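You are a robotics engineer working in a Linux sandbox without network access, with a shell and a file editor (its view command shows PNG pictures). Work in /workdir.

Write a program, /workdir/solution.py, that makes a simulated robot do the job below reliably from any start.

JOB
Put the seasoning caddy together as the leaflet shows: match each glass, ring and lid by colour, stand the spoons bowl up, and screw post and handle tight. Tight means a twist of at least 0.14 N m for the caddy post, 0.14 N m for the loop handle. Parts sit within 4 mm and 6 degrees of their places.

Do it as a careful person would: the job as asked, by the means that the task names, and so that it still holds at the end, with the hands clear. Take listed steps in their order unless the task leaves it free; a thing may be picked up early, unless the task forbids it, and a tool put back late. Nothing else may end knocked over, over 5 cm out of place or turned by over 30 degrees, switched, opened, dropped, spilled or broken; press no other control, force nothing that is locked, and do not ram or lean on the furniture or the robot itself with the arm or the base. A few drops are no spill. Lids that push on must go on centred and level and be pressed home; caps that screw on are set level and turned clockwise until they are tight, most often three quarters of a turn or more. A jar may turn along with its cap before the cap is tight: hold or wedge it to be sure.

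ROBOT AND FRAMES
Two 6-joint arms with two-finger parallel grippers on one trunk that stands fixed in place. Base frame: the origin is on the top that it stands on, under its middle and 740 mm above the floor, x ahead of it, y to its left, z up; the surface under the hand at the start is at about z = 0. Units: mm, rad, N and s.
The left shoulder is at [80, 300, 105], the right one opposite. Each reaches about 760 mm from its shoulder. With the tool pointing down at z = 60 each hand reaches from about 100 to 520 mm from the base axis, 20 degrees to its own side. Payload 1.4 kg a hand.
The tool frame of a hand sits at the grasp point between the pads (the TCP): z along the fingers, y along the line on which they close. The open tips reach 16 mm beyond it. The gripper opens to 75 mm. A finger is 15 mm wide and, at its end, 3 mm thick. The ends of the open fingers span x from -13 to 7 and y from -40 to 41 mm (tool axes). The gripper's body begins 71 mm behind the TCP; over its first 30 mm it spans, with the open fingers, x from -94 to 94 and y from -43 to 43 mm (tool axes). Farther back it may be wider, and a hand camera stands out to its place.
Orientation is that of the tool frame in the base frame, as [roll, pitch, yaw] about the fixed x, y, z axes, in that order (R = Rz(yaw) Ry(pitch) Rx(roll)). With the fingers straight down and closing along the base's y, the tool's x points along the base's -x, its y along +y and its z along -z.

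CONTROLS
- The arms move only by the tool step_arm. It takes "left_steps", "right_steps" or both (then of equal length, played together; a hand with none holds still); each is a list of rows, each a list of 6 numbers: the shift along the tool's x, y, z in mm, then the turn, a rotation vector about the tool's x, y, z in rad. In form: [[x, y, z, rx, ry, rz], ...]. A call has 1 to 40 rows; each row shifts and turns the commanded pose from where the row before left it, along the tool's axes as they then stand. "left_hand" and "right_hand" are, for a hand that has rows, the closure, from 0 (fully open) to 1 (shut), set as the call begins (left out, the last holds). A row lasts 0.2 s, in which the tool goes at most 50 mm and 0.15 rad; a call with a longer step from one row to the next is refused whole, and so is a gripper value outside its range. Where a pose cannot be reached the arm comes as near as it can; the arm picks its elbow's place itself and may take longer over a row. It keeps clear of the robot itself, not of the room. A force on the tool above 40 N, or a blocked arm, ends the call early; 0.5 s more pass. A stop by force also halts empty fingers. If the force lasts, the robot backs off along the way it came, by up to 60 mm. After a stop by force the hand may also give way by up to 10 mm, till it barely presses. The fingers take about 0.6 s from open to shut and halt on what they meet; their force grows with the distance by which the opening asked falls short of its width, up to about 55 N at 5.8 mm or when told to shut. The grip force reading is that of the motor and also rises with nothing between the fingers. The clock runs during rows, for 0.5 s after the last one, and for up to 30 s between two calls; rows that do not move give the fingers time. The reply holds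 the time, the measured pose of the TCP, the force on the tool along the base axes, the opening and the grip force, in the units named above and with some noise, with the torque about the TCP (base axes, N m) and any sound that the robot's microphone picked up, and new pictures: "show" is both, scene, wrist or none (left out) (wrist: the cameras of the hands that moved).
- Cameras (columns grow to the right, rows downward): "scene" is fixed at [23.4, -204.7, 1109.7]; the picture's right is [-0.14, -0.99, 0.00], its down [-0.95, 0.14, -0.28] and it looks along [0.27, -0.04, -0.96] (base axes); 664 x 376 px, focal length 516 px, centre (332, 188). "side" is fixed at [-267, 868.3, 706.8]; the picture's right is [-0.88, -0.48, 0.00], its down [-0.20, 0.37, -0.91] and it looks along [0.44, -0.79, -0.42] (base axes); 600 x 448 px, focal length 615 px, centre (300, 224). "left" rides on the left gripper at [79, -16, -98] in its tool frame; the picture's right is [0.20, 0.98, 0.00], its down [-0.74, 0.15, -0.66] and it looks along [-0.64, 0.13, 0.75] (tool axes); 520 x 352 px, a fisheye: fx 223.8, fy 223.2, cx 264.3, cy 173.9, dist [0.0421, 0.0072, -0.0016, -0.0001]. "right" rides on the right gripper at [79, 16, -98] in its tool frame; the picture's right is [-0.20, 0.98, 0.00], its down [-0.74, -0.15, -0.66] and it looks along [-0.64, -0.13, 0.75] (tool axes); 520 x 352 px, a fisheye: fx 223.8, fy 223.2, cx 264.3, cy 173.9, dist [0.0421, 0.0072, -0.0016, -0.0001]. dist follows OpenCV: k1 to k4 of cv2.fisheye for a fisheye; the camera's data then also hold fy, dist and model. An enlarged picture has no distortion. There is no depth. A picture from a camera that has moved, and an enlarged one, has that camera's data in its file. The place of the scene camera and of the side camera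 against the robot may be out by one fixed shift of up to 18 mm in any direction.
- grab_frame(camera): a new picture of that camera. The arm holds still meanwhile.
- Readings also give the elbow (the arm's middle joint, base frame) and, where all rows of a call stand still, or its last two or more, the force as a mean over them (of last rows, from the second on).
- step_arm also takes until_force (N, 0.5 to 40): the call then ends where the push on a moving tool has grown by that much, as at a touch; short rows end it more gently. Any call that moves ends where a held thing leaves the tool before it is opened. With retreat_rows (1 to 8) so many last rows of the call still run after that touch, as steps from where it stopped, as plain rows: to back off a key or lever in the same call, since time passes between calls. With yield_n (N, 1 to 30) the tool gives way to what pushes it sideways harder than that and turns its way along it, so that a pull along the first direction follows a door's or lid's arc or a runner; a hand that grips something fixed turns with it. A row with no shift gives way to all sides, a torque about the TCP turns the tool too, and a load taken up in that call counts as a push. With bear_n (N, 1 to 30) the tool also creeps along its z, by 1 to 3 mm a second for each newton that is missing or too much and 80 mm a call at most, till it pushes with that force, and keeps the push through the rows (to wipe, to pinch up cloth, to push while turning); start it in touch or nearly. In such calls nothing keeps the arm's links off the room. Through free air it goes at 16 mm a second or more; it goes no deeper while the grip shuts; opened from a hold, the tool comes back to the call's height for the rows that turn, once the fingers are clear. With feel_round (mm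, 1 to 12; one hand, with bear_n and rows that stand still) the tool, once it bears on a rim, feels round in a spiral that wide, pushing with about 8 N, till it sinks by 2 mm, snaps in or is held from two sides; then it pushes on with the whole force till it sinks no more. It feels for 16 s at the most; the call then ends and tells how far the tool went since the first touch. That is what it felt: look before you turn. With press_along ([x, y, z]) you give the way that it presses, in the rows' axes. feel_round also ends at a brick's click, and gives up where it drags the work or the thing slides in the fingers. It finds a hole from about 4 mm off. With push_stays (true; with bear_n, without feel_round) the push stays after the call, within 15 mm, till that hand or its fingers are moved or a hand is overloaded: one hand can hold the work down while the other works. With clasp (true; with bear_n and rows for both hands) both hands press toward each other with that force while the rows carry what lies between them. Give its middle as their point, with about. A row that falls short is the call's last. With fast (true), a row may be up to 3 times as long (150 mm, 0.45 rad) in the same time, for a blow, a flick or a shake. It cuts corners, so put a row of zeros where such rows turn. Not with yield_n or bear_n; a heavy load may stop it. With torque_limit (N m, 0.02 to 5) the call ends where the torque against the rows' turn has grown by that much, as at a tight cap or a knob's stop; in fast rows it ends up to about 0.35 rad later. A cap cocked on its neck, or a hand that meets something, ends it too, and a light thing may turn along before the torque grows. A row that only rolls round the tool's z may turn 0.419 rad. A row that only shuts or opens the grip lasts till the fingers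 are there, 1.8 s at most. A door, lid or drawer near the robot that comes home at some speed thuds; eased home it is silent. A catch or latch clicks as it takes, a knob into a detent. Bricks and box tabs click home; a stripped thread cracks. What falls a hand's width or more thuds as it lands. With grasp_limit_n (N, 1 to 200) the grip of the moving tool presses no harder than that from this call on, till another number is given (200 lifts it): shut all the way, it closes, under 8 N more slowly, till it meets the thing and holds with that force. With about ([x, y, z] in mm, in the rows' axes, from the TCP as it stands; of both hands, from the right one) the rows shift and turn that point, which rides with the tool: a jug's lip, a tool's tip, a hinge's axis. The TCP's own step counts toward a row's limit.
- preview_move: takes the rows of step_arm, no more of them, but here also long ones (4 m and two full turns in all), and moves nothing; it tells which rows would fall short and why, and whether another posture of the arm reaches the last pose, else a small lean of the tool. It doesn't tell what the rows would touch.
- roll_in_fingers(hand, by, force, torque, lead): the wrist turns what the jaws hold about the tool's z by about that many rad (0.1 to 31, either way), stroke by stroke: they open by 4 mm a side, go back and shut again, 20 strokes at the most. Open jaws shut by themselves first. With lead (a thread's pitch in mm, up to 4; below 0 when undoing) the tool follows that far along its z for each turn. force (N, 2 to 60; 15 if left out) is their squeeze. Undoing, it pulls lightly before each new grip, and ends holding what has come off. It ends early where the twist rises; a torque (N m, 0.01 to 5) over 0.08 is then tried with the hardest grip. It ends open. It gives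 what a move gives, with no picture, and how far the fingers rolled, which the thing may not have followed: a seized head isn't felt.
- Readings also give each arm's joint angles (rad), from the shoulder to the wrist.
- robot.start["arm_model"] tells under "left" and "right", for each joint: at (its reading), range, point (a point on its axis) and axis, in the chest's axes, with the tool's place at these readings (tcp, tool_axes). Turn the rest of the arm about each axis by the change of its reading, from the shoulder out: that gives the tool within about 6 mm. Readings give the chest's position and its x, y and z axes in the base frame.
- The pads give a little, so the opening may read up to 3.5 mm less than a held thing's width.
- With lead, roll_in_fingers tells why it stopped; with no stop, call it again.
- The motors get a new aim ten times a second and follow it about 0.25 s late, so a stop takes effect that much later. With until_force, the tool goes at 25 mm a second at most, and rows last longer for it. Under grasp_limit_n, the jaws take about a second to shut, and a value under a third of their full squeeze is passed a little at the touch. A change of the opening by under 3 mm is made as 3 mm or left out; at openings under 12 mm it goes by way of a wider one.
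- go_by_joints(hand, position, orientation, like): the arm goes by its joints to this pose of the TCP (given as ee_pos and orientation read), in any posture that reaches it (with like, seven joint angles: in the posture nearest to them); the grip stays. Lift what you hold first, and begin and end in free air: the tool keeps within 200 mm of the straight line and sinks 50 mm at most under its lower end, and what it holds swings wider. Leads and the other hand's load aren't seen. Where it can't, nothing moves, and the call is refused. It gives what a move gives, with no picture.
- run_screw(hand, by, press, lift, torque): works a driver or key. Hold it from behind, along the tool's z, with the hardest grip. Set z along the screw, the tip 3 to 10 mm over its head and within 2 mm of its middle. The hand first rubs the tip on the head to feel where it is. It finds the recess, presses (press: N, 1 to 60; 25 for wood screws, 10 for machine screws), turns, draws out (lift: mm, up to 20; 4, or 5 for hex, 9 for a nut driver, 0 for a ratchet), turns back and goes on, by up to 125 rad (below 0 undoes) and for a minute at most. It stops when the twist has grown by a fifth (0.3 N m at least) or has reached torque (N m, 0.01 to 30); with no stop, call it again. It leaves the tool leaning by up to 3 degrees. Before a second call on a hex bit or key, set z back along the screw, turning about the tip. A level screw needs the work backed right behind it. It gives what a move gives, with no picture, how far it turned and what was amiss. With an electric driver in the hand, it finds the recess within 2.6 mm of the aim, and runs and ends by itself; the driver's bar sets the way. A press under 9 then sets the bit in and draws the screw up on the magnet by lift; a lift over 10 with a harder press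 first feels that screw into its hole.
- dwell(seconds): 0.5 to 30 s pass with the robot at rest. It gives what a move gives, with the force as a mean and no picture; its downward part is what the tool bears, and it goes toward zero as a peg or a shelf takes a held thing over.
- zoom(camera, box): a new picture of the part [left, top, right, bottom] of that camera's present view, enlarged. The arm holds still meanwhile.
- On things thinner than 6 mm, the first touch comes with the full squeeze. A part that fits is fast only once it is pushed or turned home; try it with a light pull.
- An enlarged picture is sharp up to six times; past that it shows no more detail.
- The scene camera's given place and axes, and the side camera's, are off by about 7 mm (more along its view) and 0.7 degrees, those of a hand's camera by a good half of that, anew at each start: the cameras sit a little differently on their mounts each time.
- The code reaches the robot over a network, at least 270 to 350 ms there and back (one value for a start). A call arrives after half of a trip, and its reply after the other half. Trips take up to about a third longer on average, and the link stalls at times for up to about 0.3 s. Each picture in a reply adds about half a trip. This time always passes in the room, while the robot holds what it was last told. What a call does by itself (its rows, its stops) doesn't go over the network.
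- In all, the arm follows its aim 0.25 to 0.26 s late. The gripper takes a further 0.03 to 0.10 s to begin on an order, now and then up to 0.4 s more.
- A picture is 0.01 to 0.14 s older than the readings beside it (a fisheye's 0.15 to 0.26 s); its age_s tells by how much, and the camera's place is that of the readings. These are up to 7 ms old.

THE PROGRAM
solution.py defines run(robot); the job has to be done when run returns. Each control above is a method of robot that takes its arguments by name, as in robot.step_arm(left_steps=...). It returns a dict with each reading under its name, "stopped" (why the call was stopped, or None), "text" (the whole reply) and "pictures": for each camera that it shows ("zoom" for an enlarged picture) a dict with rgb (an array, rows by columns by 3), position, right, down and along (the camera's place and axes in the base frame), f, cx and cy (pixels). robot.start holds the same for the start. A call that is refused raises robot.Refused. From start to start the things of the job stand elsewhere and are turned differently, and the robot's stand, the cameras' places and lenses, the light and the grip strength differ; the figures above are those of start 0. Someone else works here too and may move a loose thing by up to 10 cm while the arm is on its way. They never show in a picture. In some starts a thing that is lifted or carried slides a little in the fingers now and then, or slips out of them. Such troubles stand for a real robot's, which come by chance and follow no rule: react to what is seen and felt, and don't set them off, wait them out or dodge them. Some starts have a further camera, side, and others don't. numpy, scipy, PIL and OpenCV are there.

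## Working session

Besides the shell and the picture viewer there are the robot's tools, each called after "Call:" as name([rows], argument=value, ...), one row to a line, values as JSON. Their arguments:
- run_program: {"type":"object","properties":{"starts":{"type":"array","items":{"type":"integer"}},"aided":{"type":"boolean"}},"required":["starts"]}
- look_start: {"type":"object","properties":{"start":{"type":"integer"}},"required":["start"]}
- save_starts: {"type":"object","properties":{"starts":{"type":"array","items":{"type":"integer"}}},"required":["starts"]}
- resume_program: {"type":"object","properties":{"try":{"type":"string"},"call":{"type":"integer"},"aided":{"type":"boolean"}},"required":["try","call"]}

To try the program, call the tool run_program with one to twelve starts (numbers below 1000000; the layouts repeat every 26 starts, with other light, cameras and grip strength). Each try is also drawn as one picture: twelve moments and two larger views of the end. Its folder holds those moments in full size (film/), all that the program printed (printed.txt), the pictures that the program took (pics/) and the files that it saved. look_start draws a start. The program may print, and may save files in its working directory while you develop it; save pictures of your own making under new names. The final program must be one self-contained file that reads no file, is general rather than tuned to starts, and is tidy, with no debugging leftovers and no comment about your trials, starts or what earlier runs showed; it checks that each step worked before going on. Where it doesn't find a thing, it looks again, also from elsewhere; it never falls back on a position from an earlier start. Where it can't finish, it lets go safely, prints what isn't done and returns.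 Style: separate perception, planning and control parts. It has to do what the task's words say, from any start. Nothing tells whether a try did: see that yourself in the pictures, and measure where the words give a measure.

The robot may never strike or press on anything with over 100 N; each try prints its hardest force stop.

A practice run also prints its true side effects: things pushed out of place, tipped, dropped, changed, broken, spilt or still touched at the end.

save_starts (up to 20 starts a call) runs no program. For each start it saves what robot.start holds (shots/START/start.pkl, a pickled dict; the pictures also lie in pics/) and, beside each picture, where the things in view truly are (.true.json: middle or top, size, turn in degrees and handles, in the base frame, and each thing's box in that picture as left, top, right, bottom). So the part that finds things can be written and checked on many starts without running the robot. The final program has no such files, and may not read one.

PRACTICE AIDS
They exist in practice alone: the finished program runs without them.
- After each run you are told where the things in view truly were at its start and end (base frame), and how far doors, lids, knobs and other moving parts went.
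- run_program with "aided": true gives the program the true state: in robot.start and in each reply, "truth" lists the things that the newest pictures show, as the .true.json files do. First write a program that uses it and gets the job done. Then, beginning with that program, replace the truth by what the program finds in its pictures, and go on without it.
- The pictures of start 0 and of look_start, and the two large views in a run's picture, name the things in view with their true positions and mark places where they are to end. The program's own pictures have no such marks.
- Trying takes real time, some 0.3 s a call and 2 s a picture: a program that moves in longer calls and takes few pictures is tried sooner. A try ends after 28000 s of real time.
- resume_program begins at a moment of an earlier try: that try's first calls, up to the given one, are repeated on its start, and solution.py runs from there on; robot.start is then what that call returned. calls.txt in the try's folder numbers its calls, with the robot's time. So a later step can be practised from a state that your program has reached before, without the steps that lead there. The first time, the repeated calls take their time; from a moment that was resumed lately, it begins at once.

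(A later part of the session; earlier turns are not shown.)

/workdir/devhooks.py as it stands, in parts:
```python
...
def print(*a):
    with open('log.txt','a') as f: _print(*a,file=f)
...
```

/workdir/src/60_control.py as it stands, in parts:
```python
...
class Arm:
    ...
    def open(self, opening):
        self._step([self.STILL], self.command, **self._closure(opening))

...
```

Call:
run_program(starts=[25,79,80,81,82,83], aided=false)

```text
start 25: the program ran to its end; ended at 1379 s after 639 calls; force stops 0; side effects: none; picture: runs/038_start25/film.png
truly, at the start (base frame, mm): caddy foot middle [336.0, 21.0, 40.0], turned -121.0 degrees; chilli flakes glass middle [433.0, -171.0, 38.0], turned -53.0 degrees; red lid middle [427.0, -281.0, 15.0], turned -83.0 degrees; seasoning spoon middle [197.0, -378.0, 63.0], turned -117.0 degrees; sugar glass middle [335.0, -189.0, 38.0], turned -114.0 degrees; white lid middle [341.0, -281.0, 15.0], turned -114.0 degrees; seasoning spoon middle [251.0, -405.0, 63.0], turned -117.0 degrees; fish sauce glass middle [218.0, 218.0, 38.0], turned -103.0 degrees; yellow lid middle [219.0, 320.0, 15.0], turned -81.0 degrees; seasoning spoon middle [304.0, -432.0, 63.0], turned -117.0 degrees; vinegar glass middle [229.0, -152.0, 38.0], turned -79.0 degrees; green lid middle [175.0, -244.0, 15.0], turned -103.0 degrees; seasoning spoon middle [358.0, -459.0, 63.0], turned -117.0 degrees; ring frame middle [400.0, 230.0, 26.0], turned -90.0 degrees; caddy post middle [187.0, 411.0, 44.0], turned -85.0 degrees; loop handle middle [282.0, 420.0, 51.0], turned -85.0 degrees
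truly, at the end (base frame, mm): caddy foot middle [336.0, 22.0, 40.0], turned -119.0 degrees; chilli flakes glass middle [371.0, 54.0, 54.0], turned -24.0 degrees; red lid middle [371.0, 55.0, 100.0], turned -38.0 degrees; seasoning spoon middle [332.0, -42.0, 78.0], turned 24.0 degrees; sugar glass middle [367.0, -11.0, 54.0], turned 7.0 degrees; white lid middle [367.0, -11.0, 100.0], turned -75.0 degrees; seasoning spoon middle [272.0, 24.0, 78.0], turned 75.0 degrees; fish sauce glass middle [301.0, -8.0, 54.0], turned -134.0 degrees; yellow lid middle [300.0, -8.0, 100.0], turned -96.0 degrees; seasoning spoon middle [399.0, 18.0, 78.0], turned 53.0 degrees; vinegar glass middle [306.0, 57.0, 54.0], turned -34.0 degrees; green lid middle [306.0, 57.0, 100.0], turned -69.0 degrees; seasoning spoon middle [338.0, 85.0, 78.0], turned 6.0 degrees; ring frame middle [335.0, 22.0, 42.0], turned -93.0 degrees; caddy post middle [336.0, 22.0, 100.0], turned 129.0 degrees; loop handle middle [336.0, 22.0, 159.0], turned -130.0 degrees
Trouble: the ring frame has slipped out of the fingers.
Trouble: the white glass is not seen where it should be.
The caddy is assembled.

start 79: the program ran to its end; ended at 1270 s after 575 calls; force stops 0; side effects: none; picture: runs/038_start79/film.png
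truly, at the start (base frame, mm): caddy foot middle [256.0, -143.0, 40.0], turned -59.0 degrees; chilli flakes glass middle [396.0, -353.0, 38.0], turned -106.0 degrees; red lid middle [412.0, -450.0, 15.0], turned -78.0 degrees; seasoning spoon middle [283.0, -539.0, 63.0], turned -89.0 degrees; sugar glass middle [293.0, -324.0, 38.0], turned -79.0 degrees; white lid middle [286.0, -423.0, 15.0], turned -79.0 degrees; seasoning spoon middle [343.0, -538.0, 63.0], turned -89.0 degrees; fish sauce glass middle [121.0, 46.0, 38.0], turned -123.0 degrees; yellow lid middle [141.0, 183.0, 15.0], turned -93.0 degrees; seasoning spoon middle [403.0, -537.0, 63.0], turned -89.0 degrees; vinegar glass middle [185.0, -329.0, 38.0], turned -129.0 degrees; green lid middle [82.0, -435.0, 15.0], turned -122.0 degrees; seasoning spoon middle [463.0, -537.0, 63.0], turned -89.0 degrees; ring frame middle [351.0, 100.0, 26.0], turned -89.0 degrees; caddy post middle [305.0, 272.0, 44.0], turned -74.0 degrees; loop handle middle [397.0, 298.0, 51.0], turned -74.0 degrees
truly, at the end (base frame, mm): caddy foot middle [258.0, -143.0, 40.0], turned -55.0 degrees; chilli flakes glass middle [291.0, -106.0, 54.0], turned -76.0 degrees; red lid middle [291.0, -106.0, 100.0], turned -18.0 degrees; seasoning spoon middle [195.0, -147.0, 78.0], turned 17.0 degrees; sugar glass middle [296.0, -174.0, 54.0], turned -114.0 degrees; white lid middle [296.0, -173.0, 100.0], turned -25.0 degrees; seasoning spoon middle [263.0, -206.0, 78.0], turned 1.0 degrees; fish sauce glass middle [230.0, -177.0, 54.0], turned -173.0 degrees; yellow lid middle [229.0, -178.0, 100.0], turned -138.0 degrees; seasoning spoon middle [254.0, -79.0, 78.0], turned 15.0 degrees; vinegar glass middle [225.0, -110.0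, 54.0], turned 33.0 degrees; green lid middle [226.0, -111.0, 100.0], turned 102.0 degrees; seasoning spoon middle [323.0, -138.0, 78.0], turned 84.0 degrees; ring frame middle [259.0, -143.0, 42.0], turned -86.0 degrees; caddy post middle [258.0, -143.0, 100.0], turned -140.0 degrees; loop handle middle [258.0, -143.0, 159.0], turned -155.0 degrees
Trouble: the green glass is not seen where it should be.
The caddy is assembled.

start 80: the program ran to its end; ended at 1308 s after 590 calls; force stops 0; side effects: none; picture: runs/038_start80/film.png
truly, at the start (base frame, mm): caddy foot middle [345.0, 16.0, 40.0], turned -105.0 degrees; chilli flakes glass middle [475.0, -143.0, 38.0], turned -95.0 degrees; red lid middle [461.0, -223.0, 15.0], turned -84.0 degrees; seasoning spoon middle [311.0, -325.0, 63.0], turned -87.0 degrees; sugar glass middle [356.0, -158.0, 38.0], turned -91.0 degrees; white lid middle [337.0, -235.0, 15.0], turned -85.0 degrees; seasoning spoon middle [371.0, -322.0, 63.0], turned -87.0 degrees; fish sauce glass middle [174.0, 260.0, 38.0], turned -69.0 degrees; yellow lid middle [150.0, 360.0, 15.0], turned -103.0 degrees; seasoning spoon middle [431.0, -319.0, 63.0], turned -87.0 degrees; vinegar glass middle [147.0, -105.0, 38.0], turned -124.0 degrees; green lid middle [226.0, -273.0, 15.0], turned -58.0 degrees; seasoning spoon middle [491.0, -316.0, 63.0], turned -87.0 degrees; ring frame middle [364.0, 227.0, 26.0], turned -91.0 degrees; caddy post middle [271.0, 461.0, 44.0], turned -50.0 degrees; loop handle middle [344.0, 522.0, 51.0], turned -50.0 degrees
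truly, at the end (base frame, mm): caddy foot middle [346.0, 16.0, 40.0], turned -105.0 degrees; chilli flakes glass middle [379.0, 51.0, 54.0], turned -71.0 degrees; red lid middle [378.0, 52.0, 100.0], turned -2.0 degrees; seasoning spoon middle [346.0, -48.0, 78.0], turned 87.0 degrees; sugar glass middle [378.0, -15.0, 54.0], turned -16.0 degrees; white lid middle [379.0, -14.0, 100.0], turned -58.0 degrees; seasoning spoon middle [281.0, 16.0, 78.0], turned 46.0 degrees; fish sauce glass middle [314.0, -18.0, 54.0], turned -130.0 degrees; yellow lid middle [315.0, -18.0, 100.0], turned 111.0 degrees; seasoning spoon middle [409.0, 17.0, 78.0], turned 50.0 degrees; vinegar glass middle [313.0, 49.0, 54.0], turned -75.0 degrees; green lid middle [312.0, 50.0, 100.0], turned 26.0 degrees; seasoning spoon middle [345.0, 80.0, 78.0], turned -5.0 degrees; ring frame middle [345.0, 17.0, 42.0], turned -89.0 degrees; caddy post middle [346.0, 16.0, 100.0], turned -133.0 degrees; loop handle middle [346.0, 16.0, 159.0], turned -131.0 degrees
Trouble: the red lid has slipped out of the fingers.
The caddy is assembled.

start 81: the program ran to its end; ended at 1478 s after 681 calls; force stops 0; side effects: none; picture: runs/038_start81/film.png
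truly, at the start (base frame, mm): caddy foot middle [385.0, 2.0, 40.0], turned -104.0 degrees; chilli flakes glass middle [439.0, -155.0, 38.0], turned -110.0 degrees; red lid middle [454.0, -249.0, 15.0], turned -111.0 degrees; seasoning spoon middle [308.0, -436.0, 63.0], turned -76.0 degrees; sugar glass middle [345.0, -175.0, 38.0], turned -104.0 degrees; white lid middle [353.0, -262.0, 15.0], turned -71.0 degrees; seasoning spoon middle [367.0, -421.0, 63.0], turned -76.0 degrees; fish sauce glass middle [134.0, 101.0, 38.0], turned -73.0 degrees; yellow lid middle [214.0, 248.0, 15.0], turned -82.0 degrees; seasoning spoon middle [425.0, -407.0, 63.0], turned -76.0 degrees; vinegar glass middle [247.0, -156.0, 38.0], turned -106.0 degrees; green lid middle [183.0, -258.0, 15.0], turned -92.0 degrees; seasoning spoon middle [483.0, -392.0, 63.0], turned -76.0 degrees; ring frame middle [400.0, 219.0, 26.0], turned -84.0 degrees; caddy post middle [375.0, 396.0, 44.0], turned -63.0 degrees; loop handle middle [459.0, 439.0, 51.0], turned -63.0 degrees
truly, at the end (base frame, mm): caddy foot middle [385.0, 2.0, 40.0], turned -104.0 degrees; chilli flakes glass middle [416.0, 39.0, 54.0], turned -82.0 degrees; red lid middle [416.0, 39.0, 100.0], turned -77.0 degrees; seasoning spoon middle [322.0, -5.0, 78.0], turned 45.0 degrees; sugar glass middle [423.0, -26.0, 54.0], turned -29.0 degrees; white lid middle [424.0, -25.0, 100.0], turned -46.0 degrees; seasoning spoon middle [392.0, -62.0, 78.0], turned 4.0 degrees; fish sauce glass middle [357.0, -35.0, 54.0], turned -66.0 degrees; yellow lid middle [357.0, -35.0, 100.0], turned -162.0 degrees; seasoning spoon middle [379.0, 65.0, 78.0], turned 34.0 degrees; vinegar glass middle [349.0, 29.0, 54.0], turned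 -76.0 degrees; green lid middle [349.0, 30.0, 100.0], turned -6.0 degrees; seasoning spoon middle [449.0, 8.0, 78.0], turned 76.0 degrees; ring frame middle [385.0, 1.0, 42.0], turned -83.0 degrees; caddy post middle [385.0, 2.0, 100.0], turned -138.0 degrees; loop handle middle [385.0, 2.0, 159.0], turned -128.0 degrees
Trouble: the yellow glass is not seen where it should be.
Trouble: the green lid has slipped out of the fingers.
The caddy is assembled.

start 82: the program ran to its end; ended at 1472 s after 660 calls; force stops 0; side effects: none; picture: runs/038_start82/film.png
truly, at the start (base frame, mm): caddy foot middle [348.0, -126.0, 40.0], turned -78.0 degrees; chilli flakes glass middle [468.0, -279.0, 38.0], turned -78.0 degrees; red lid middle [477.0, -364.0, 15.0], turned -88.0 degrees; seasoning spoon middle [191.0, -547.0, 63.0], turned -69.0 degrees; sugar glass middle [348.0, -281.0, 38.0], turned -81.0 degrees; white lid middle [384.0, -397.0, 15.0], turned -95.0 degrees; seasoning spoon middle [247.0, -525.0, 63.0], turned -69.0 degrees; fish sauce glass middle [148.0, 48.0, 38.0], turned -52.0 degrees; yellow lid middle [237.0, 217.0, 15.0], turned -99.0 degrees; seasoning spoon middle [303.0, -503.0, 63.0], turned -69.0 degrees; vinegar glass middle [235.0, -288.0, 38.0], turned -76.0 degrees; green lid middle [253.0, -386.0, 15.0], turned -104.0 degrees; seasoning spoon middle [359.0, -482.0, 63.0], turned -69.0 degrees; ring frame middle [401.0, 85.0, 26.0], turned -95.0 degrees; caddy post middle [354.0, 328.0, 44.0], turned -112.0 degrees; loop handle middle [442.0, 292.0, 51.0], turned -112.0 degrees
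truly, at the end (base frame, mm): caddy foot middle [349.0, -126.0, 40.0], turned -76.0 degrees; chilli flakes glass middle [386.0, -95.0, 54.0], turned -48.0 degrees; red lid middle [385.0, -94.0, 100.0], turned -48.0 degrees; seasoning spoon middle [285.0, -122.0, 78.0], turned 37.0 degrees; sugar glass middle [381.0, -162.0, 54.0], turned -131.0 degrees; white lid middle [381.0, -161.0, 100.0], turned -56.0 degrees; seasoning spoon middle [345.0, -190.0, 78.0], turned -4.0 degrees; fish sauce glass middle [316.0, -156.0, 54.0], turned -103.0 degrees; yellow lid middle [315.0, -156.0, 100.0], turned -140.0 degrees; seasoning spoon middle [353.0, -62.0, 78.0], turned 31.0 degrees; vinegar glass middle [319.0, -93.0, 54.0], turned -61.0 degrees; green lid middle [318.0, -92.0, 100.0], turned -67.0 degrees; seasoning spoon middle [414.0, -130.0, 78.0], turned 70.0 degrees; ring frame middle [349.0, -126.0, 42.0], turned -94.0 degrees; caddy post middle [349.0, -126.0, 100.0], turned 172.0 degrees; loop handle middle [349.0, -126.0, 159.0], turned -144.0 degrees
Trouble: the fingers shut to 35 mm on the ring frame.
Trouble: the green lid has slipped out of the fingers.
The caddy is assembled.

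start 83: the program ran to its end; ended at 1310 s after 608 calls; force stops 0; side effects: none; picture: runs/038_start83/film.png
truly, at the start (base frame, mm): caddy foot middle [326.0, -123.0, 40.0], turned -114.0 degrees; chilli flakes glass middle [409.0, -309.0, 38.0], turned -102.0 degrees; red lid middle [447.0, -427.0, 15.0], turned -59.0 degrees; seasoning spoon middle [159.0, -478.0, 63.0], turned -119.0 degrees; sugar glass middle [318.0, -291.0, 38.0], turned -88.0 degrees; white lid middle [343.0, -395.0, 15.0], turned -89.0 degrees; seasoning spoon middle [212.0, -507.0, 63.0], turned -119.0 degrees; fish sauce glass middle [244.0, 54.0, 38.0], turned -59.0 degrees; yellow lid middle [127.0, 108.0, 15.0], turned -60.0 degrees; seasoning spoon middle [264.0, -537.0, 63.0], turned -119.0 degrees; vinegar glass middle [242.0, -296.0, 38.0], turned -91.0 degrees; green lid middle [221.0, -378.0, 15.0], turned -125.0 degrees; seasoning spoon middle [317.0, -566.0, 63.0], turned -119.0 degrees; ring frame middle [406.0, 136.0, 26.0], turned -91.0 degrees; caddy post middle [371.0, 280.0, 44.0], turned -89.0 degrees; loop handle middle [466.0, 281.0, 51.0], turned -89.0 degrees
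truly, at the end (base frame, mm): caddy foot middle [327.0, -124.0, 40.0], turned -111.0 degrees; chilli flakes glass middle [362.0, -89.0, 54.0], turned -79.0 degrees; red lid middle [361.0, -89.0, 100.0], turned -9.0 degrees; seasoning spoon middle [263.0, -123.0, 78.0], turned -1.0 degrees; sugar glass middle [358.0, -159.0, 54.0], turned -132.0 degrees; white lid middle [358.0, -158.0, 100.0], turned -44.0 degrees; seasoning spoon middle [327.0, -188.0, 78.0], turned -2.0 degrees; fish sauce glass middle [295.0, -157.0, 54.0], turned -100.0 degrees; yellow lid middle [295.0, -156.0, 100.0], turned -111.0 degrees; seasoning spoon middle [328.0, -60.0, 78.0], turned 18.0 degrees; vinegar glass middle [296.0, -91.0, 54.0], turned -71.0 degrees; green lid middle [295.0, -91.0, 100.0], turned -100.0 degrees; seasoning spoon middle [391.0, -125.0, 78.0], turned 81.0 degrees; ring frame middle [327.0, -124.0, 42.0], turned -91.0 degrees; caddy post middle [327.0, -124.0, 100.0], turned -162.0 degrees; loop handle middle [327.0, -124.0, 159.0], turned -150.0 degrees
Trouble: the ring frame is not seen where it should be.
The caddy is assembled.
```

```bash
cd /workdir && cmp solution.py tmp/solution_v2.py && echo same && for s in 25 79 80 81 82 83; do echo "== $s"; cat runs/038_start$s/printed.txt | tail -4; done; ls runs/038_start25 runs/038_start25/film
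```

```text
same
== 25
Trouble: the ring frame has slipped out of the fingers.
Trouble: the white glass is not seen where it should be.
The caddy is assembled.
== 79
Trouble: the green glass is not seen where it should be.
The caddy is assembled.
== 80
Trouble: the red lid has slipped out of the fingers.
The caddy is assembled.
== 81
Trouble: the yellow glass is not seen where it should be.
Trouble: the green lid has slipped out of the fingers.
The caddy is assembled.
== 82
Trouble: the fingers shut to 35 mm on the ring frame.
Trouble: the green lid has slipped out of the fingers.
The caddy is assembled.
== 83
Trouble: the ring frame is not seen where it should be.
The caddy is assembled.
runs/038_start25:
calls.txt
film
film.png
pics
printed.txt
solution.py

runs/038_start25/film:
00_0s.png
01_41s.png
02_89s.png
03_132s.png
04_218s.png
05_308s.png
06_485s.png
07_670s.png
08_833s.png
09_977s.png
10_1201s.png
11_1379s.png
```

View /workdir/runs/038_start25/film.png

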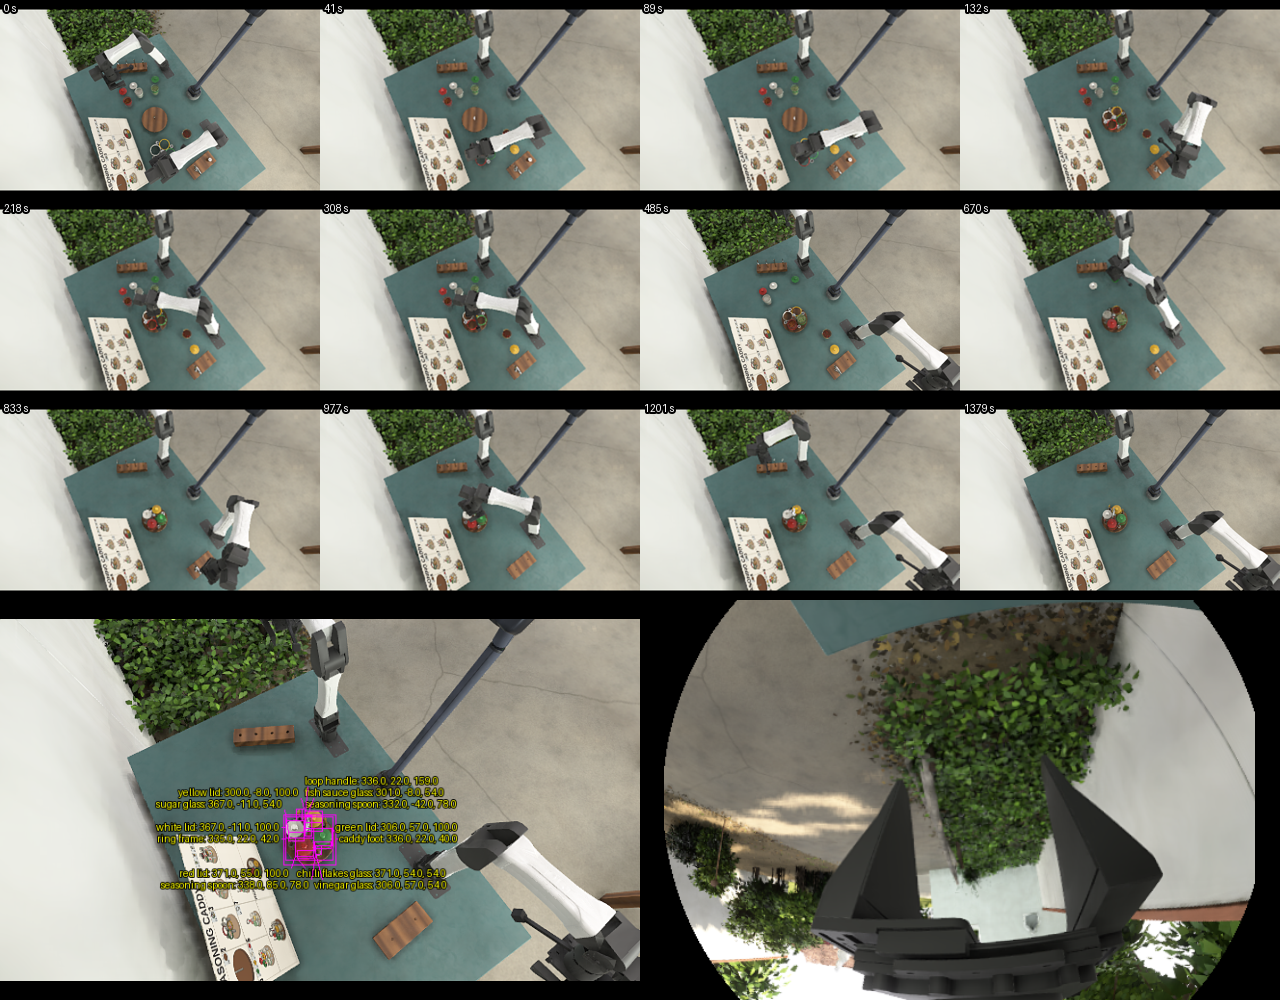

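Call:
run_program(starts=[84,85,86,87,88,89], aided=false)

```text
start 84: the program ran to its end; ended at 1250 s after 559 calls; force stops 0; side effects: none; picture: runs/039_start84/film.png
truly, at the start (base frame, mm): caddy foot middle [340.0, -6.0, 40.0], turned -83.0 degrees; chilli flakes glass middle [445.0, -149.0, 38.0], turned -88.0 degrees; red lid middle [439.0, -233.0, 15.0], turned -90.0 degrees; seasoning spoon middle [342.0, -477.0, 63.0], turned -60.0 degrees; sugar glass middle [342.0, -172.0, 38.0], turned -112.0 degrees; white lid middle [358.0, -253.0, 15.0], turned -92.0 degrees; seasoning spoon middle [394.0, -447.0, 63.0], turned -60.0 degrees; fish sauce glass middle [139.0, 116.0, 38.0], turned -53.0 degrees; yellow lid middle [208.0, 271.0, 15.0], turned -75.0 degrees; seasoning spoon middle [447.0, -417.0, 63.0], turned -60.0 degrees; vinegar glass middle [236.0, -194.0, 38.0], turned -103.0 degrees; green lid middle [197.0, -301.0, 15.0], turned -66.0 degrees; seasoning spoon middle [499.0, -387.0, 63.0], turned -60.0 degrees; ring frame middle [471.0, 237.0, 26.0], turned -93.0 degrees; caddy post middle [311.0, 448.0, 44.0], turned -97.0 degrees; loop handle middle [405.0, 436.0, 51.0], turned -97.0 degrees
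truly, at the end (base frame, mm): caddy foot middle [340.0, -7.0, 40.0], turned -79.0 degrees; chilli flakes glass middle [373.0, 28.0, 54.0], turned -69.0 degrees; red lid middle [373.0, 29.0, 100.0], turned -50.0 degrees; seasoning spoon middle [343.0, -70.0, 78.0], turned 2.0 degrees; sugar glass middle [375.0, -38.0, 54.0], turned -38.0 degrees; white lid middle [376.0, -37.0, 100.0], turned -57.0 degrees; seasoning spoon middle [276.0, -9.0, 78.0], turned 95.0 degrees; fish sauce glass middle [308.0, -39.0, 54.0], turned -73.0 degrees; yellow lid middle [308.0, -39.0, 100.0], turned -65.0 degrees; seasoning spoon middle [404.0, -5.0, 78.0], turned 71.0 degrees; vinegar glass middle [307.0, 25.0, 54.0], turned -78.0 degrees; green lid middle [307.0, 26.0, 100.0], turned -66.0 degrees; seasoning spoon middle [338.0, 57.0, 78.0], turned 33.0 degrees; ring frame middle [340.0, -7.0, 42.0], turned -88.0 degrees; caddy post middle [340.0, -7.0, 100.0], turned 172.0 degrees; loop handle middle [340.0, -7.0, 159.0], turned -136.0 degrees
The caddy is assembled.

start 85: the program ran to its end; ended at 1408 s after 635 calls; force stops 0; side effects: none; picture: runs/039_start85/film.png
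truly, at the start (base frame, mm): caddy foot middle [385.0, 10.0, 40.0], turned -66.0 degrees; chilli flakes glass middle [433.0, -193.0, 38.0], turned -116.0 degrees; red lid middle [532.0, -281.0, 15.0], turned -86.0 degrees; seasoning spoon middle [257.0, -428.0, 63.0], turned -72.0 degrees; sugar glass middle [298.0, -191.0, 38.0], turned -74.0 degrees; white lid middle [406.0, -279.0, 15.0], turned -90.0 degrees; seasoning spoon middle [314.0, -409.0, 63.0], turned -72.0 degrees; fish sauce glass middle [155.0, 82.0, 38.0], turned -117.0 degrees; yellow lid middle [194.0, 294.0, 15.0], turned -70.0 degrees; seasoning spoon middle [371.0, -390.0, 63.0], turned -72.0 degrees; vinegar glass middle [191.0, -160.0, 38.0], turned -119.0 degrees; green lid middle [180.0, -273.0, 15.0], turned -83.0 degrees; seasoning spoon middle [428.0, -371.0, 63.0], turned -72.0 degrees; ring frame middle [399.0, 240.0, 26.0], turned -87.0 degrees; caddy post middle [373.0, 395.0, 44.0], turned -89.0 degrees; loop handle middle [468.0, 397.0, 51.0], turned -89.0 degrees
truly, at the end (base frame, mm): caddy foot middle [383.0, 11.0, 40.0], turned -64.0 degrees; chilli flakes glass middle [412.0, 46.0, 54.0], turned -86.0 degrees; red lid middle [412.0, 47.0, 100.0], turned -46.0 degrees; seasoning spoon middle [319.0, 7.0, 78.0], turned 22.0 degrees; sugar glass middle [417.0, -18.0, 54.0], turned 1.0 degrees; white lid middle [417.0, -17.0, 100.0], turned -56.0 degrees; seasoning spoon middle [388.0, -52.0, 78.0], turned 2.0 degrees; fish sauce glass middle [353.0, -24.0, 54.0], turned -147.0 degrees; yellow lid middle [353.0, -24.0, 100.0], turned -56.0 degrees; seasoning spoon middle [378.0, 76.0, 78.0], turned 20.0 degrees; vinegar glass middle [348.0, 42.0, 54.0], turned -75.0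 degrees; green lid middle [348.0, 41.0, 100.0], turned -49.0 degrees; seasoning spoon middle [447.0, 18.0, 78.0], turned 62.0 degrees; ring frame middle [383.0, 12.0, 42.0], turned -85.0 degrees; caddy post middle [383.0, 11.0, 100.0], turned -166.0 degrees; loop handle middle [383.0, 11.0, 159.0], turned -132.0 degrees
The caddy is assembled.

start 86: the program ran to its end; ended at 1349 s after 584 calls; force stops 0; side effects: none; picture: runs/039_start86/film.png
truly, at the start (base frame, mm): caddy foot middle [364.0, -128.0, 40.0], turned -76.0 degrees; chilli flakes glass middle [402.0, -293.0, 38.0], turned -87.0 degrees; red lid middle [447.0, -387.0, 15.0], turned -101.0 degrees; seasoning spoon middle [249.0, -496.0, 63.0], turned -108.0 degrees; sugar glass middle [329.0, -300.0, 38.0], turned -90.0 degrees; white lid middle [360.0, -403.0, 15.0], turned -100.0 degrees; seasoning spoon middle [306.0, -514.0, 63.0], turned -108.0 degrees; fish sauce glass middle [169.0, 39.0, 38.0], turned -52.0 degrees; yellow lid middle [200.0, 192.0, 15.0], turned -89.0 degrees; seasoning spoon middle [363.0, -533.0, 63.0], turned -108.0 degrees; vinegar glass middle [166.0, -219.0, 38.0], turned -87.0 degrees; green lid middle [183.0, -331.0, 15.0], turned -84.0 degrees; seasoning spoon middle [420.0, -552.0, 63.0], turned -108.0 degrees; ring frame middle [376.0, 115.0, 26.0], turned -93.0 degrees; caddy post middle [381.0, 304.0, 44.0], turned -105.0 degrees; loop handle middle [472.0, 279.0, 51.0], turned -105.0 degrees
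truly, at the end (base frame, mm): caddy foot middle [366.0, -128.0, 40.0], turned -72.0 degrees; chilli flakes glass middle [399.0, -93.0, 54.0], turned -67.0 degrees; red lid middle [399.0, -92.0, 100.0], turned -56.0 degrees; seasoning spoon middle [302.0, -130.0, 78.0], turned 21.0 degrees; sugar glass middle [400.0, -162.0, 54.0], turned -130.0 degrees; white lid middle [399.0, -161.0, 100.0], turned -59.0 degrees; seasoning spoon middle [367.0, -193.0, 78.0], turned 61.0 degrees; fish sauce glass middle [334.0, -162.0, 54.0], turned -103.0 degrees; yellow lid middle [334.0, -162.0, 100.0], turned -135.0 degrees; seasoning spoon middle [365.0, -64.0, 78.0], turned 34.0 degrees; vinegar glass middle [333.0, -97.0, 54.0], turned -51.0 degrees; green lid middle [333.0, -96.0, 100.0], turned -93.0 degrees; seasoning spoon middle [429.0, -127.0, 78.0], turned 52.0 degrees; ring frame middle [366.0, -129.0, 42.0], turned -89.0 degrees; caddy post middle [366.0, -128.0, 100.0], turned -171.0 degrees; loop handle middle [366.0, -128.0, 159.0], turned -145.0 degrees
The caddy is assembled.

start 87: the program ran to its end; ended at 1545 s after 694 calls; force stops 0; side effects: none; picture: runs/039_start87/film.png
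truly, at the start (base frame, mm): caddy foot middle [352.0, -120.0, 40.0], turned -108.0 degrees; chilli flakes glass middle [441.0, -296.0, 38.0], turned -83.0 degrees; red lid middle [512.0, -410.0, 15.0], turned -93.0 degrees; seasoning spoon middle [167.0, -479.0, 63.0], turned -120.0 degrees; sugar glass middle [277.0, -303.0, 38.0], turned -72.0 degrees; white lid middle [423.0, -424.0, 15.0], turned -74.0 degrees; seasoning spoon middle [219.0, -508.0, 63.0], turned -120.0 degrees; fish sauce glass middle [175.0, 42.0, 38.0], turned -53.0 degrees; yellow lid middle [109.0, 157.0, 15.0], turned -87.0 degrees; seasoning spoon middle [272.0, -538.0, 63.0], turned -120.0 degrees; vinegar glass middle [190.0, -253.0, 38.0], turned -88.0 degrees; green lid middle [251.0, -388.0, 15.0], turned -95.0 degrees; seasoning spoon middle [324.0, -568.0, 63.0], turned -120.0 degrees; ring frame middle [406.0, 159.0, 26.0], turned -89.0 degrees; caddy post middle [354.0, 303.0, 44.0], turned -59.0 degrees; loop handle middle [436.0, 352.0, 51.0], turned -59.0 degrees
truly, at the end (base frame, mm): caddy foot middle [353.0, -119.0, 40.0], turned -107.0 degrees; chilli flakes glass middle [386.0, -84.0, 54.0], turned -97.0 degrees; red lid middle [386.0, -84.0, 100.0], turned -43.0 degrees; seasoning spoon middle [289.0, -121.0, 78.0], turned 41.0 degrees; sugar glass middle [389.0, -151.0, 54.0], turned -63.0 degrees; white lid middle [389.0, -150.0, 100.0], turned -29.0 degrees; seasoning spoon middle [356.0, -183.0, 78.0], turned -34.0 degrees; fish sauce glass middle [323.0, -153.0, 54.0], turned -104.0 degrees; yellow lid middle [323.0, -152.0, 100.0], turned -162.0 degrees; seasoning spoon middle [350.0, -55.0, 78.0], turned 36.0 degrees; vinegar glass middle [319.0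, -86.0, 54.0], turned -38.0 degrees; green lid middle [318.0, -85.0, 100.0], turned -49.0 degrees; seasoning spoon middle [418.0, -117.0, 78.0], turned 57.0 degrees; ring frame middle [353.0, -119.0, 42.0], turned -88.0 degrees; caddy post middle [353.0, -119.0, 100.0], turned -133.0 degrees; loop handle middle [353.0, -119.0, 159.0], turned -150.0 degrees
Trouble: the red glass is not seen where it should be.
Trouble: the right arm was stopped: stopped in row 6 (right hand): the held thing left the tool; the commanded pose is now the measured one.
Trouble: the white glass has slipped out of the fingers.
Trouble: the spoon 4 does not go into its place.
The caddy is assembled.

start 88: the program ran to its end; ended at 1283 s after 583 calls; force stops 0; side effects: none; picture: runs/039_start88/film.png
truly, at the start (base frame, mm): caddy foot middle [330.0, 25.0, 40.0], turned -77.0 degrees; chilli flakes glass middle [419.0, -206.0, 38.0], turned -117.0 degrees; red lid middle [510.0, -310.0, 15.0], turned -109.0 degrees; seasoning spoon middle [251.0, -422.0, 63.0], turned -79.0 degrees; sugar glass middle [325.0, -143.0, 38.0], turned -122.0 degrees; white lid middle [373.0, -291.0, 15.0], turned -82.0 degrees; seasoning spoon middle [310.0, -411.0, 63.0], turned -79.0 degrees; fish sauce glass middle [253.0, 193.0, 38.0], turned -89.0 degrees; yellow lid middle [234.0, 321.0, 15.0], turned -65.0 degrees; seasoning spoon middle [369.0, -400.0, 63.0], turned -79.0 degrees; vinegar glass middle [136.0, -111.0, 38.0], turned -100.0 degrees; green lid middle [153.0, -204.0, 15.0], turned -85.0 degrees; seasoning spoon middle [428.0, -389.0, 63.0], turned -79.0 degrees; ring frame middle [376.0, 244.0, 26.0], turned -92.0 degrees; caddy post middle [177.0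, 430.0, 44.0], turned -90.0 degrees; loop handle middle [272.0, 429.0, 51.0], turned -90.0 degrees
truly, at the end (base frame, mm): caddy foot middle [330.0, 24.0, 40.0], turned -75.0 degrees; chilli flakes glass middle [365.0, 58.0, 54.0], turned -87.0 degrees; red lid middle [365.0, 58.0, 100.0], turned -59.0 degrees; seasoning spoon middle [329.0, -40.0, 78.0], turned 80.0 degrees; sugar glass middle [362.0, -8.0, 54.0], turned -55.0 degrees; white lid middle [363.0, -8.0, 100.0], turned -37.0 degrees; seasoning spoon middle [266.0, 25.0, 78.0], turned 89.0 degrees; fish sauce glass middle [297.0, -9.0, 54.0], turned -114.0 degrees; yellow lid middle [296.0, -10.0, 100.0], turned -81.0 degrees; seasoning spoon middle [394.0, 23.0, 78.0], turned 70.0 degrees; vinegar glass middle [299.0, 58.0, 54.0], turned -45.0 degrees; green lid middle [299.0, 58.0, 100.0], turned -136.0 degrees; seasoning spoon middle [332.0, 87.0, 78.0], turned 45.0 degrees; ring frame middle [330.0, 24.0, 42.0], turned -91.0 degrees; caddy post middle [330.0, 24.0, 100.0], turned 115.0 degrees; loop handle middle [330.0, 24.0, 159.0], turned -139.0 degrees
The caddy is assembled.

start 89: the program ran to its end; ended at 1345 s after 603 calls; force stops 0; side effects: none; picture: runs/039_start89/film.png
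truly, at the start (base frame, mm): caddy foot middle [302.0, 25.0, 40.0], turned -70.0 degrees; chilli flakes glass middle [437.0, -181.0, 38.0], turned -85.0 degrees; red lid middle [443.0, -257.0, 15.0], turned -94.0 degrees; seasoning spoon middle [290.0, -379.0, 63.0], turned -120.0 degrees; sugar glass middle [347.0, -193.0, 38.0], turned -78.0 degrees; white lid middle [331.0, -273.0, 15.0], turned -96.0 degrees; seasoning spoon middle [342.0, -409.0, 63.0], turned -120.0 degrees; fish sauce glass middle [121.0, 126.0, 38.0], turned -86.0 degrees; yellow lid middle [259.0, 357.0, 15.0], turned -96.0 degrees; seasoning spoon middle [394.0, -439.0, 63.0], turned -120.0 degrees; vinegar glass middle [209.0, -170.0, 38.0], turned -113.0 degrees; green lid middle [192.0, -260.0, 15.0], turned -61.0 degrees; seasoning spoon middle [446.0, -469.0, 63.0], turned -120.0 degrees; ring frame middle [400.0, 230.0, 26.0], turned -90.0 degrees; caddy post middle [382.0, 369.0, 44.0], turned -83.0 degrees; loop handle middle [476.0, 380.0, 51.0], turned -83.0 degrees
truly, at the end (base frame, mm): caddy foot middle [301.0, 26.0, 40.0], turned -67.0 degrees; chilli flakes glass middle [331.0, 61.0, 54.0], turned -56.0 degrees; red lid middle [331.0, 61.0, 100.0], turned -49.0 degrees; seasoning spoon middle [306.0, -37.0, 78.0], turned -75.0 degrees; sugar glass middle [335.0, -6.0, 54.0], turned 9.0 degrees; white lid middle [334.0, -5.0, 100.0], turned 7.0 degrees; seasoning spoon middle [238.0, 20.0, 78.0], turned -87.0 degrees; fish sauce glass middle [272.0, -10.0, 54.0], turned -137.0 degrees; yellow lid middle [271.0, -11.0, 100.0], turned 169.0 degrees; seasoning spoon middle [366.0, 31.0, 78.0], turned -111.0 degrees; vinegar glass middle [265.0, 58.0, 54.0], turned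 -73.0 degrees; green lid middle [265.0, 58.0, 100.0], turned 39.0 degrees; seasoning spoon middle [296.0, 89.0, 78.0], turned -131.0 degrees; ring frame middle [301.0, 26.0, 42.0], turned -85.0 degrees; caddy post middle [301.0, 26.0, 100.0], turned -150.0 degrees; loop handle middle [301.0, 26.0, 159.0], turned -135.0 degrees
Trouble: the fingers shut to 0 mm on the white lid.
The caddy is assembled.
```

```bash
cd /workdir
ls runs/039_start87/pics | tail -3; for r in runs/038_start{25,79,80,81,82,83} runs/039_start{84,85,86,87,88,89}; do echo -n "$r: "; grep -c "torque_limit" $r/calls.txt | tr '\n' ' '; ls $r/pics | grep -v json | tail -1; done; grep -n "torque_limit" runs/039_start87/calls.txt | tail -3 | cut -c1-400; cat mont.py
```

```text
745_zoom.png
747_zoom.json
747_zoom.png
runs/038_start25: 0 694_zoom.png
runs/038_start79: 0 627_zoom.png
runs/038_start80: 0 642_zoom.png
runs/038_start81: 0 736_zoom.png
runs/038_start82: 0 715_zoom.png
runs/038_start83: 0 660_zoom.png
runs/039_start84: 0 610_zoom.png
runs/039_start85: 0 691_zoom.png
runs/039_start86: 0 635_zoom.png
runs/039_start87: 0 747_zoom.png
runs/039_start88: 0 635_zoom.png
runs/039_start89: 0 657_zoom.png
import sys
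from PIL import Image
def mont(files, out, cols=2, scale=1.0):
    ims=[Image.open(f).convert('RGB') if isinstance(f,str) else Image.fromarray(f) for f in files]
    ims=[i.resize((int(i.width*scale),int(i.height*scale)),Image.LANCZOS) if scale!=1 else i for i in ims]
    w=max(i.width for i in ims);h=max(i.height for i in ims)
    rows=(len(ims)+cols-1)//cols
    M=Image.new('RGB',(w*cols,h*rows))
    for k,i in enumerate(ims): M.paste(i,((k%cols)*w,(k//cols)*h))
    M.save(out)
if __name__=='__main__':
    mont(sys.argv[4:],sys.argv[1],int(sys.argv[2]),float(sys.argv[3]))
```

View /workdir/runs/039_start87/film.png

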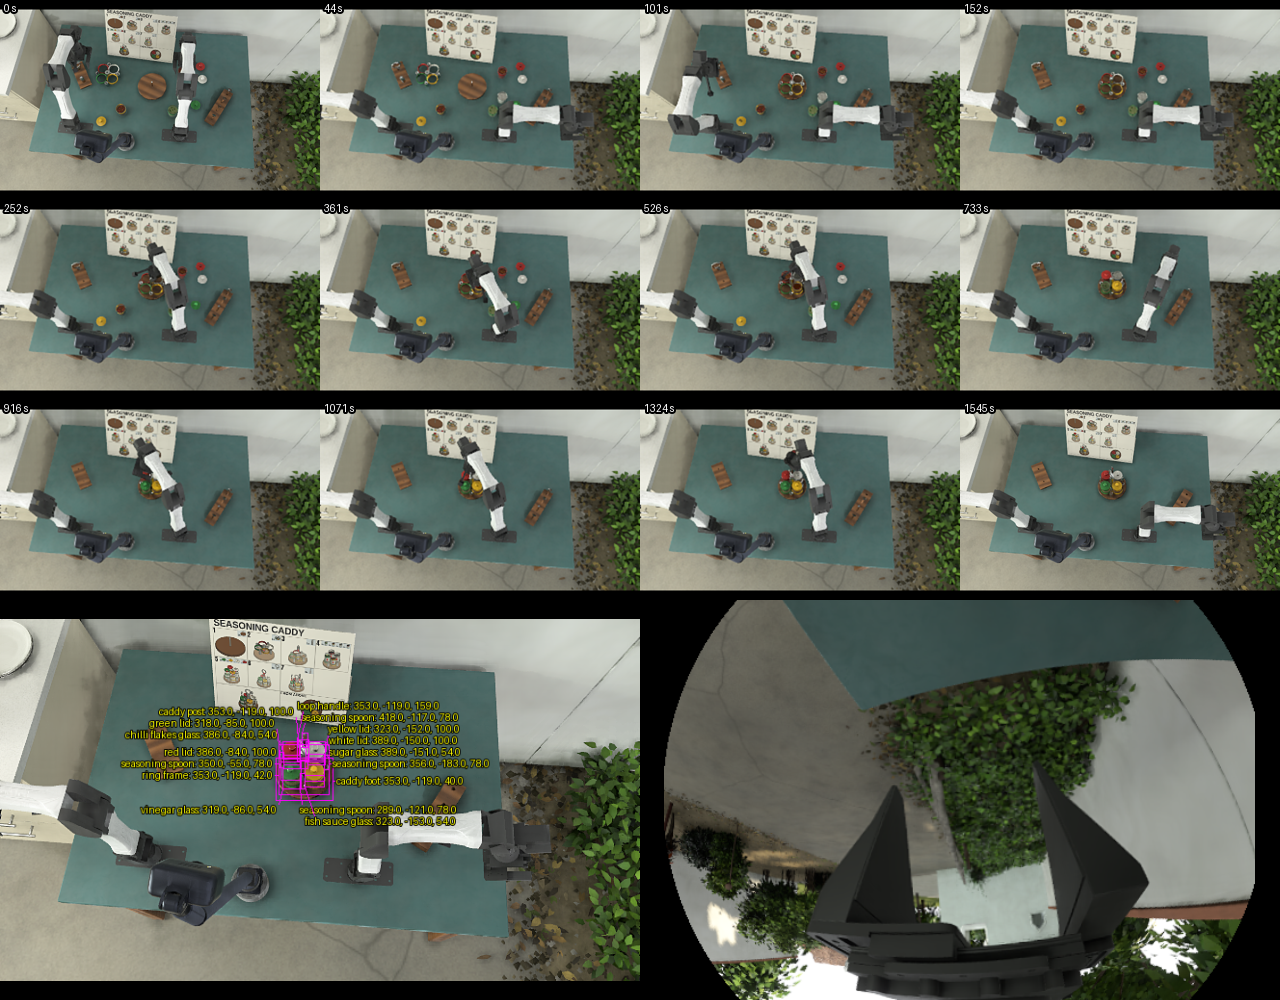

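```bash
cd /workdir && files=""; for r in runs/038_start{25,79,80,81,82,83} runs/039_start{84,85,86,87,88,89}; do files="$files $r/pics/$(ls $r/pics | grep -v json | tail -1)"; done; python3 mont.py tmp/ends_v2.png 4 0.75 $files; python3 -c "
from PIL import Image; print(Image.open('/workdir/tmp/ends_v2.png').size)"; head -c 900 runs/039_start87/calls.txt; echo; grep -n -i "stop\|twist\|torque" runs/039_start87/calls.txt | cut -c1-220 | head -40
```

```text
(1560, 1170)
1 6.8 s step_arm
2 7.2 s zoom
3 14.5 s step_arm
4 14.9 s zoom
5 15.6 s grab_frame
6 16.1 s zoom
7 16.7 s zoom
8 17.3 s zoom
9 17.9 s zoom
10 31.4 s step_arm
11 31.7 s grab_frame
12 32.3 s zoom
13 32.9 s zoom
14 33.4 s zoom
15 34.0 s zoom
16 35.8 s grab_frame
17 44.3 s step_arm
18 50.7 s step_arm
19 52.0 s step_arm
20 52.4 s zoom
21 56.5 s step_arm
22 56.9 s zoom
23 59.2 s step_arm
24 60.3 s step_arm
25 62.0 s step_arm
26 64.1 s step_arm
27 64.5 s zoom
28 70.0 s step_arm
29 70.3 s zoom
30 74.3 s step_arm
31 77.0 s step_arm
32 77.3 s zoom
33 81.1 s step_arm
34 83.8 s step_arm
35 84.2 s zoom
36 90.4 s step_arm
37 90.9 s zoom
38 92.9 s step_arm
39 94.5 s step_arm
40 94.9 s zoom
41 101.1 s step_arm
42 102.4 s step_arm
43 102.7 s zoom
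44 106.9 s step_arm
45 107.3 s zoom
46 110.9 s step_arm
47 112.6 s step_arm
48 114.7 s step_arm
49 115.1 s zoom
50 123.1 s step_arm
51 123.5 s zoom
52 127.4 s st
```

View /workdir/tmp/ends_v2.png

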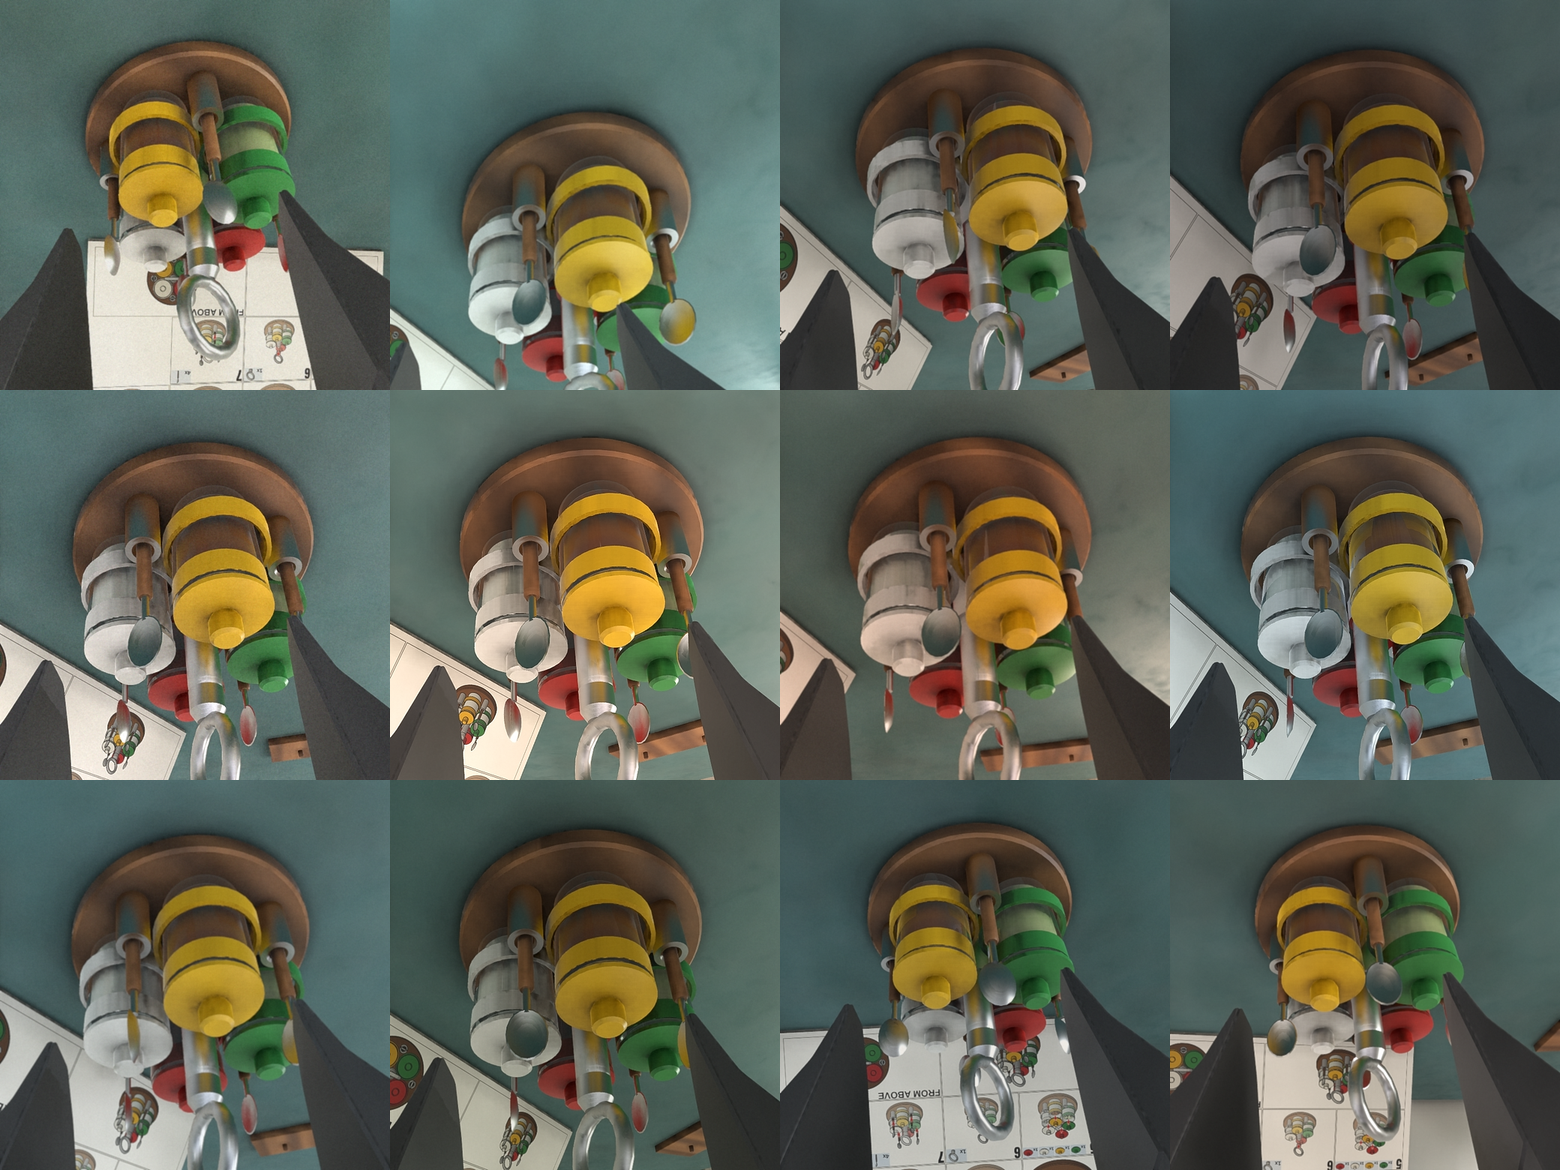

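```bash
cd /workdir && cat tmp/pics.py; awk '$2>1090 && $4!="step_arm"' runs/039_start87/calls.txt | tr '\n' ';' | cut -c1-2600
```

```text
import sys,glob,os
run=sys.argv[1];want=[int(x) for x in sys.argv[2:]]
calls=[l.split() for l in open(f'runs/{run}/calls.txt') if l[0].isdigit()]
shots=[int(c[0]) for c in calls if c[3] in('zoom','grab_frame')]
files=sorted((f for f in glob.glob(f'runs/{run}/pics/*.png') if not os.path.basename(f).startswith('000')),key=lambda f:int(os.path.basename(f).split('_')[0]))
assert len(files)==len(shots),(len(files),len(shots))
m=dict(zip(shots,files));print(' '.join(m[w] for w in want))
495 1100.6 s zoom;502 1114.2 s zoom;508 1126.1 s zoom;514 1135.2 s zoom;519 1151.8 s zoom;522 1159.9 s zoom;526 1170.3 s zoom;529 1186.3 s zoom;531 1189.8 s zoom;534 1197.1 s zoom;536 1200.0 s zoom;539 1204.8 s zoom;541 1208.2 s zoom;544 1215.6 s zoom;547 1222.2 s zoom;550 1229.1 s zoom;552 1233.2 s zoom;554 1236.1 s zoom;557 1241.2 s zoom;559 1244.6 s zoom;561 1249.0 s zoom;563 1251.8 s zoom;566 1256.6 s zoom;568 1260.1 s zoom;570 1264.5 s zoom;572 1267.5 s zoom;575 1272.4 s zoom;577 1275.9 s zoom;580 1283.6 s zoom;582 1286.9 s zoom;585 1291.7 s zoom;587 1295.1 s zoom;589 1299.3 s zoom;591 1302.3 s zoom;596 1309.8 s zoom;598 1313.2 s zoom;601 1320.2 s zoom;603 1324.1 s zoom;605 1327.0 s zoom;609 1333.2 s zoom;612 1345.0 s zoom;615 1352.7 s zoom;620 1363.7 s zoom;623 1379.8 s zoom;625 1383.2 s zoom;628 1390.2 s zoom;631 1396.7 s zoom;633 1400.6 s zoom;635 1403.5 s zoom;638 1407.8 s zoom;641 1418.9 s zoom;643 1423.8 s zoom;648 1434.4 s zoom;650 1442.3 s zoom;652 1445.7 s zoom;655 1452.9 s zoom;657 1456.9 s zoom;659 1459.9 s zoom;662 1464.4 s zoom;665 1472.8 s zoom;668 1480.4 s zoom;672 1490.1 s zoom;675 1502.8 s zoom;677 1505.8 s zoom;680 1512.8 s zoom;682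 1515.7 s zoom;685 1520.5 s zoom;688 1526.1 s zoom;690 1531.3 s zoom;
```

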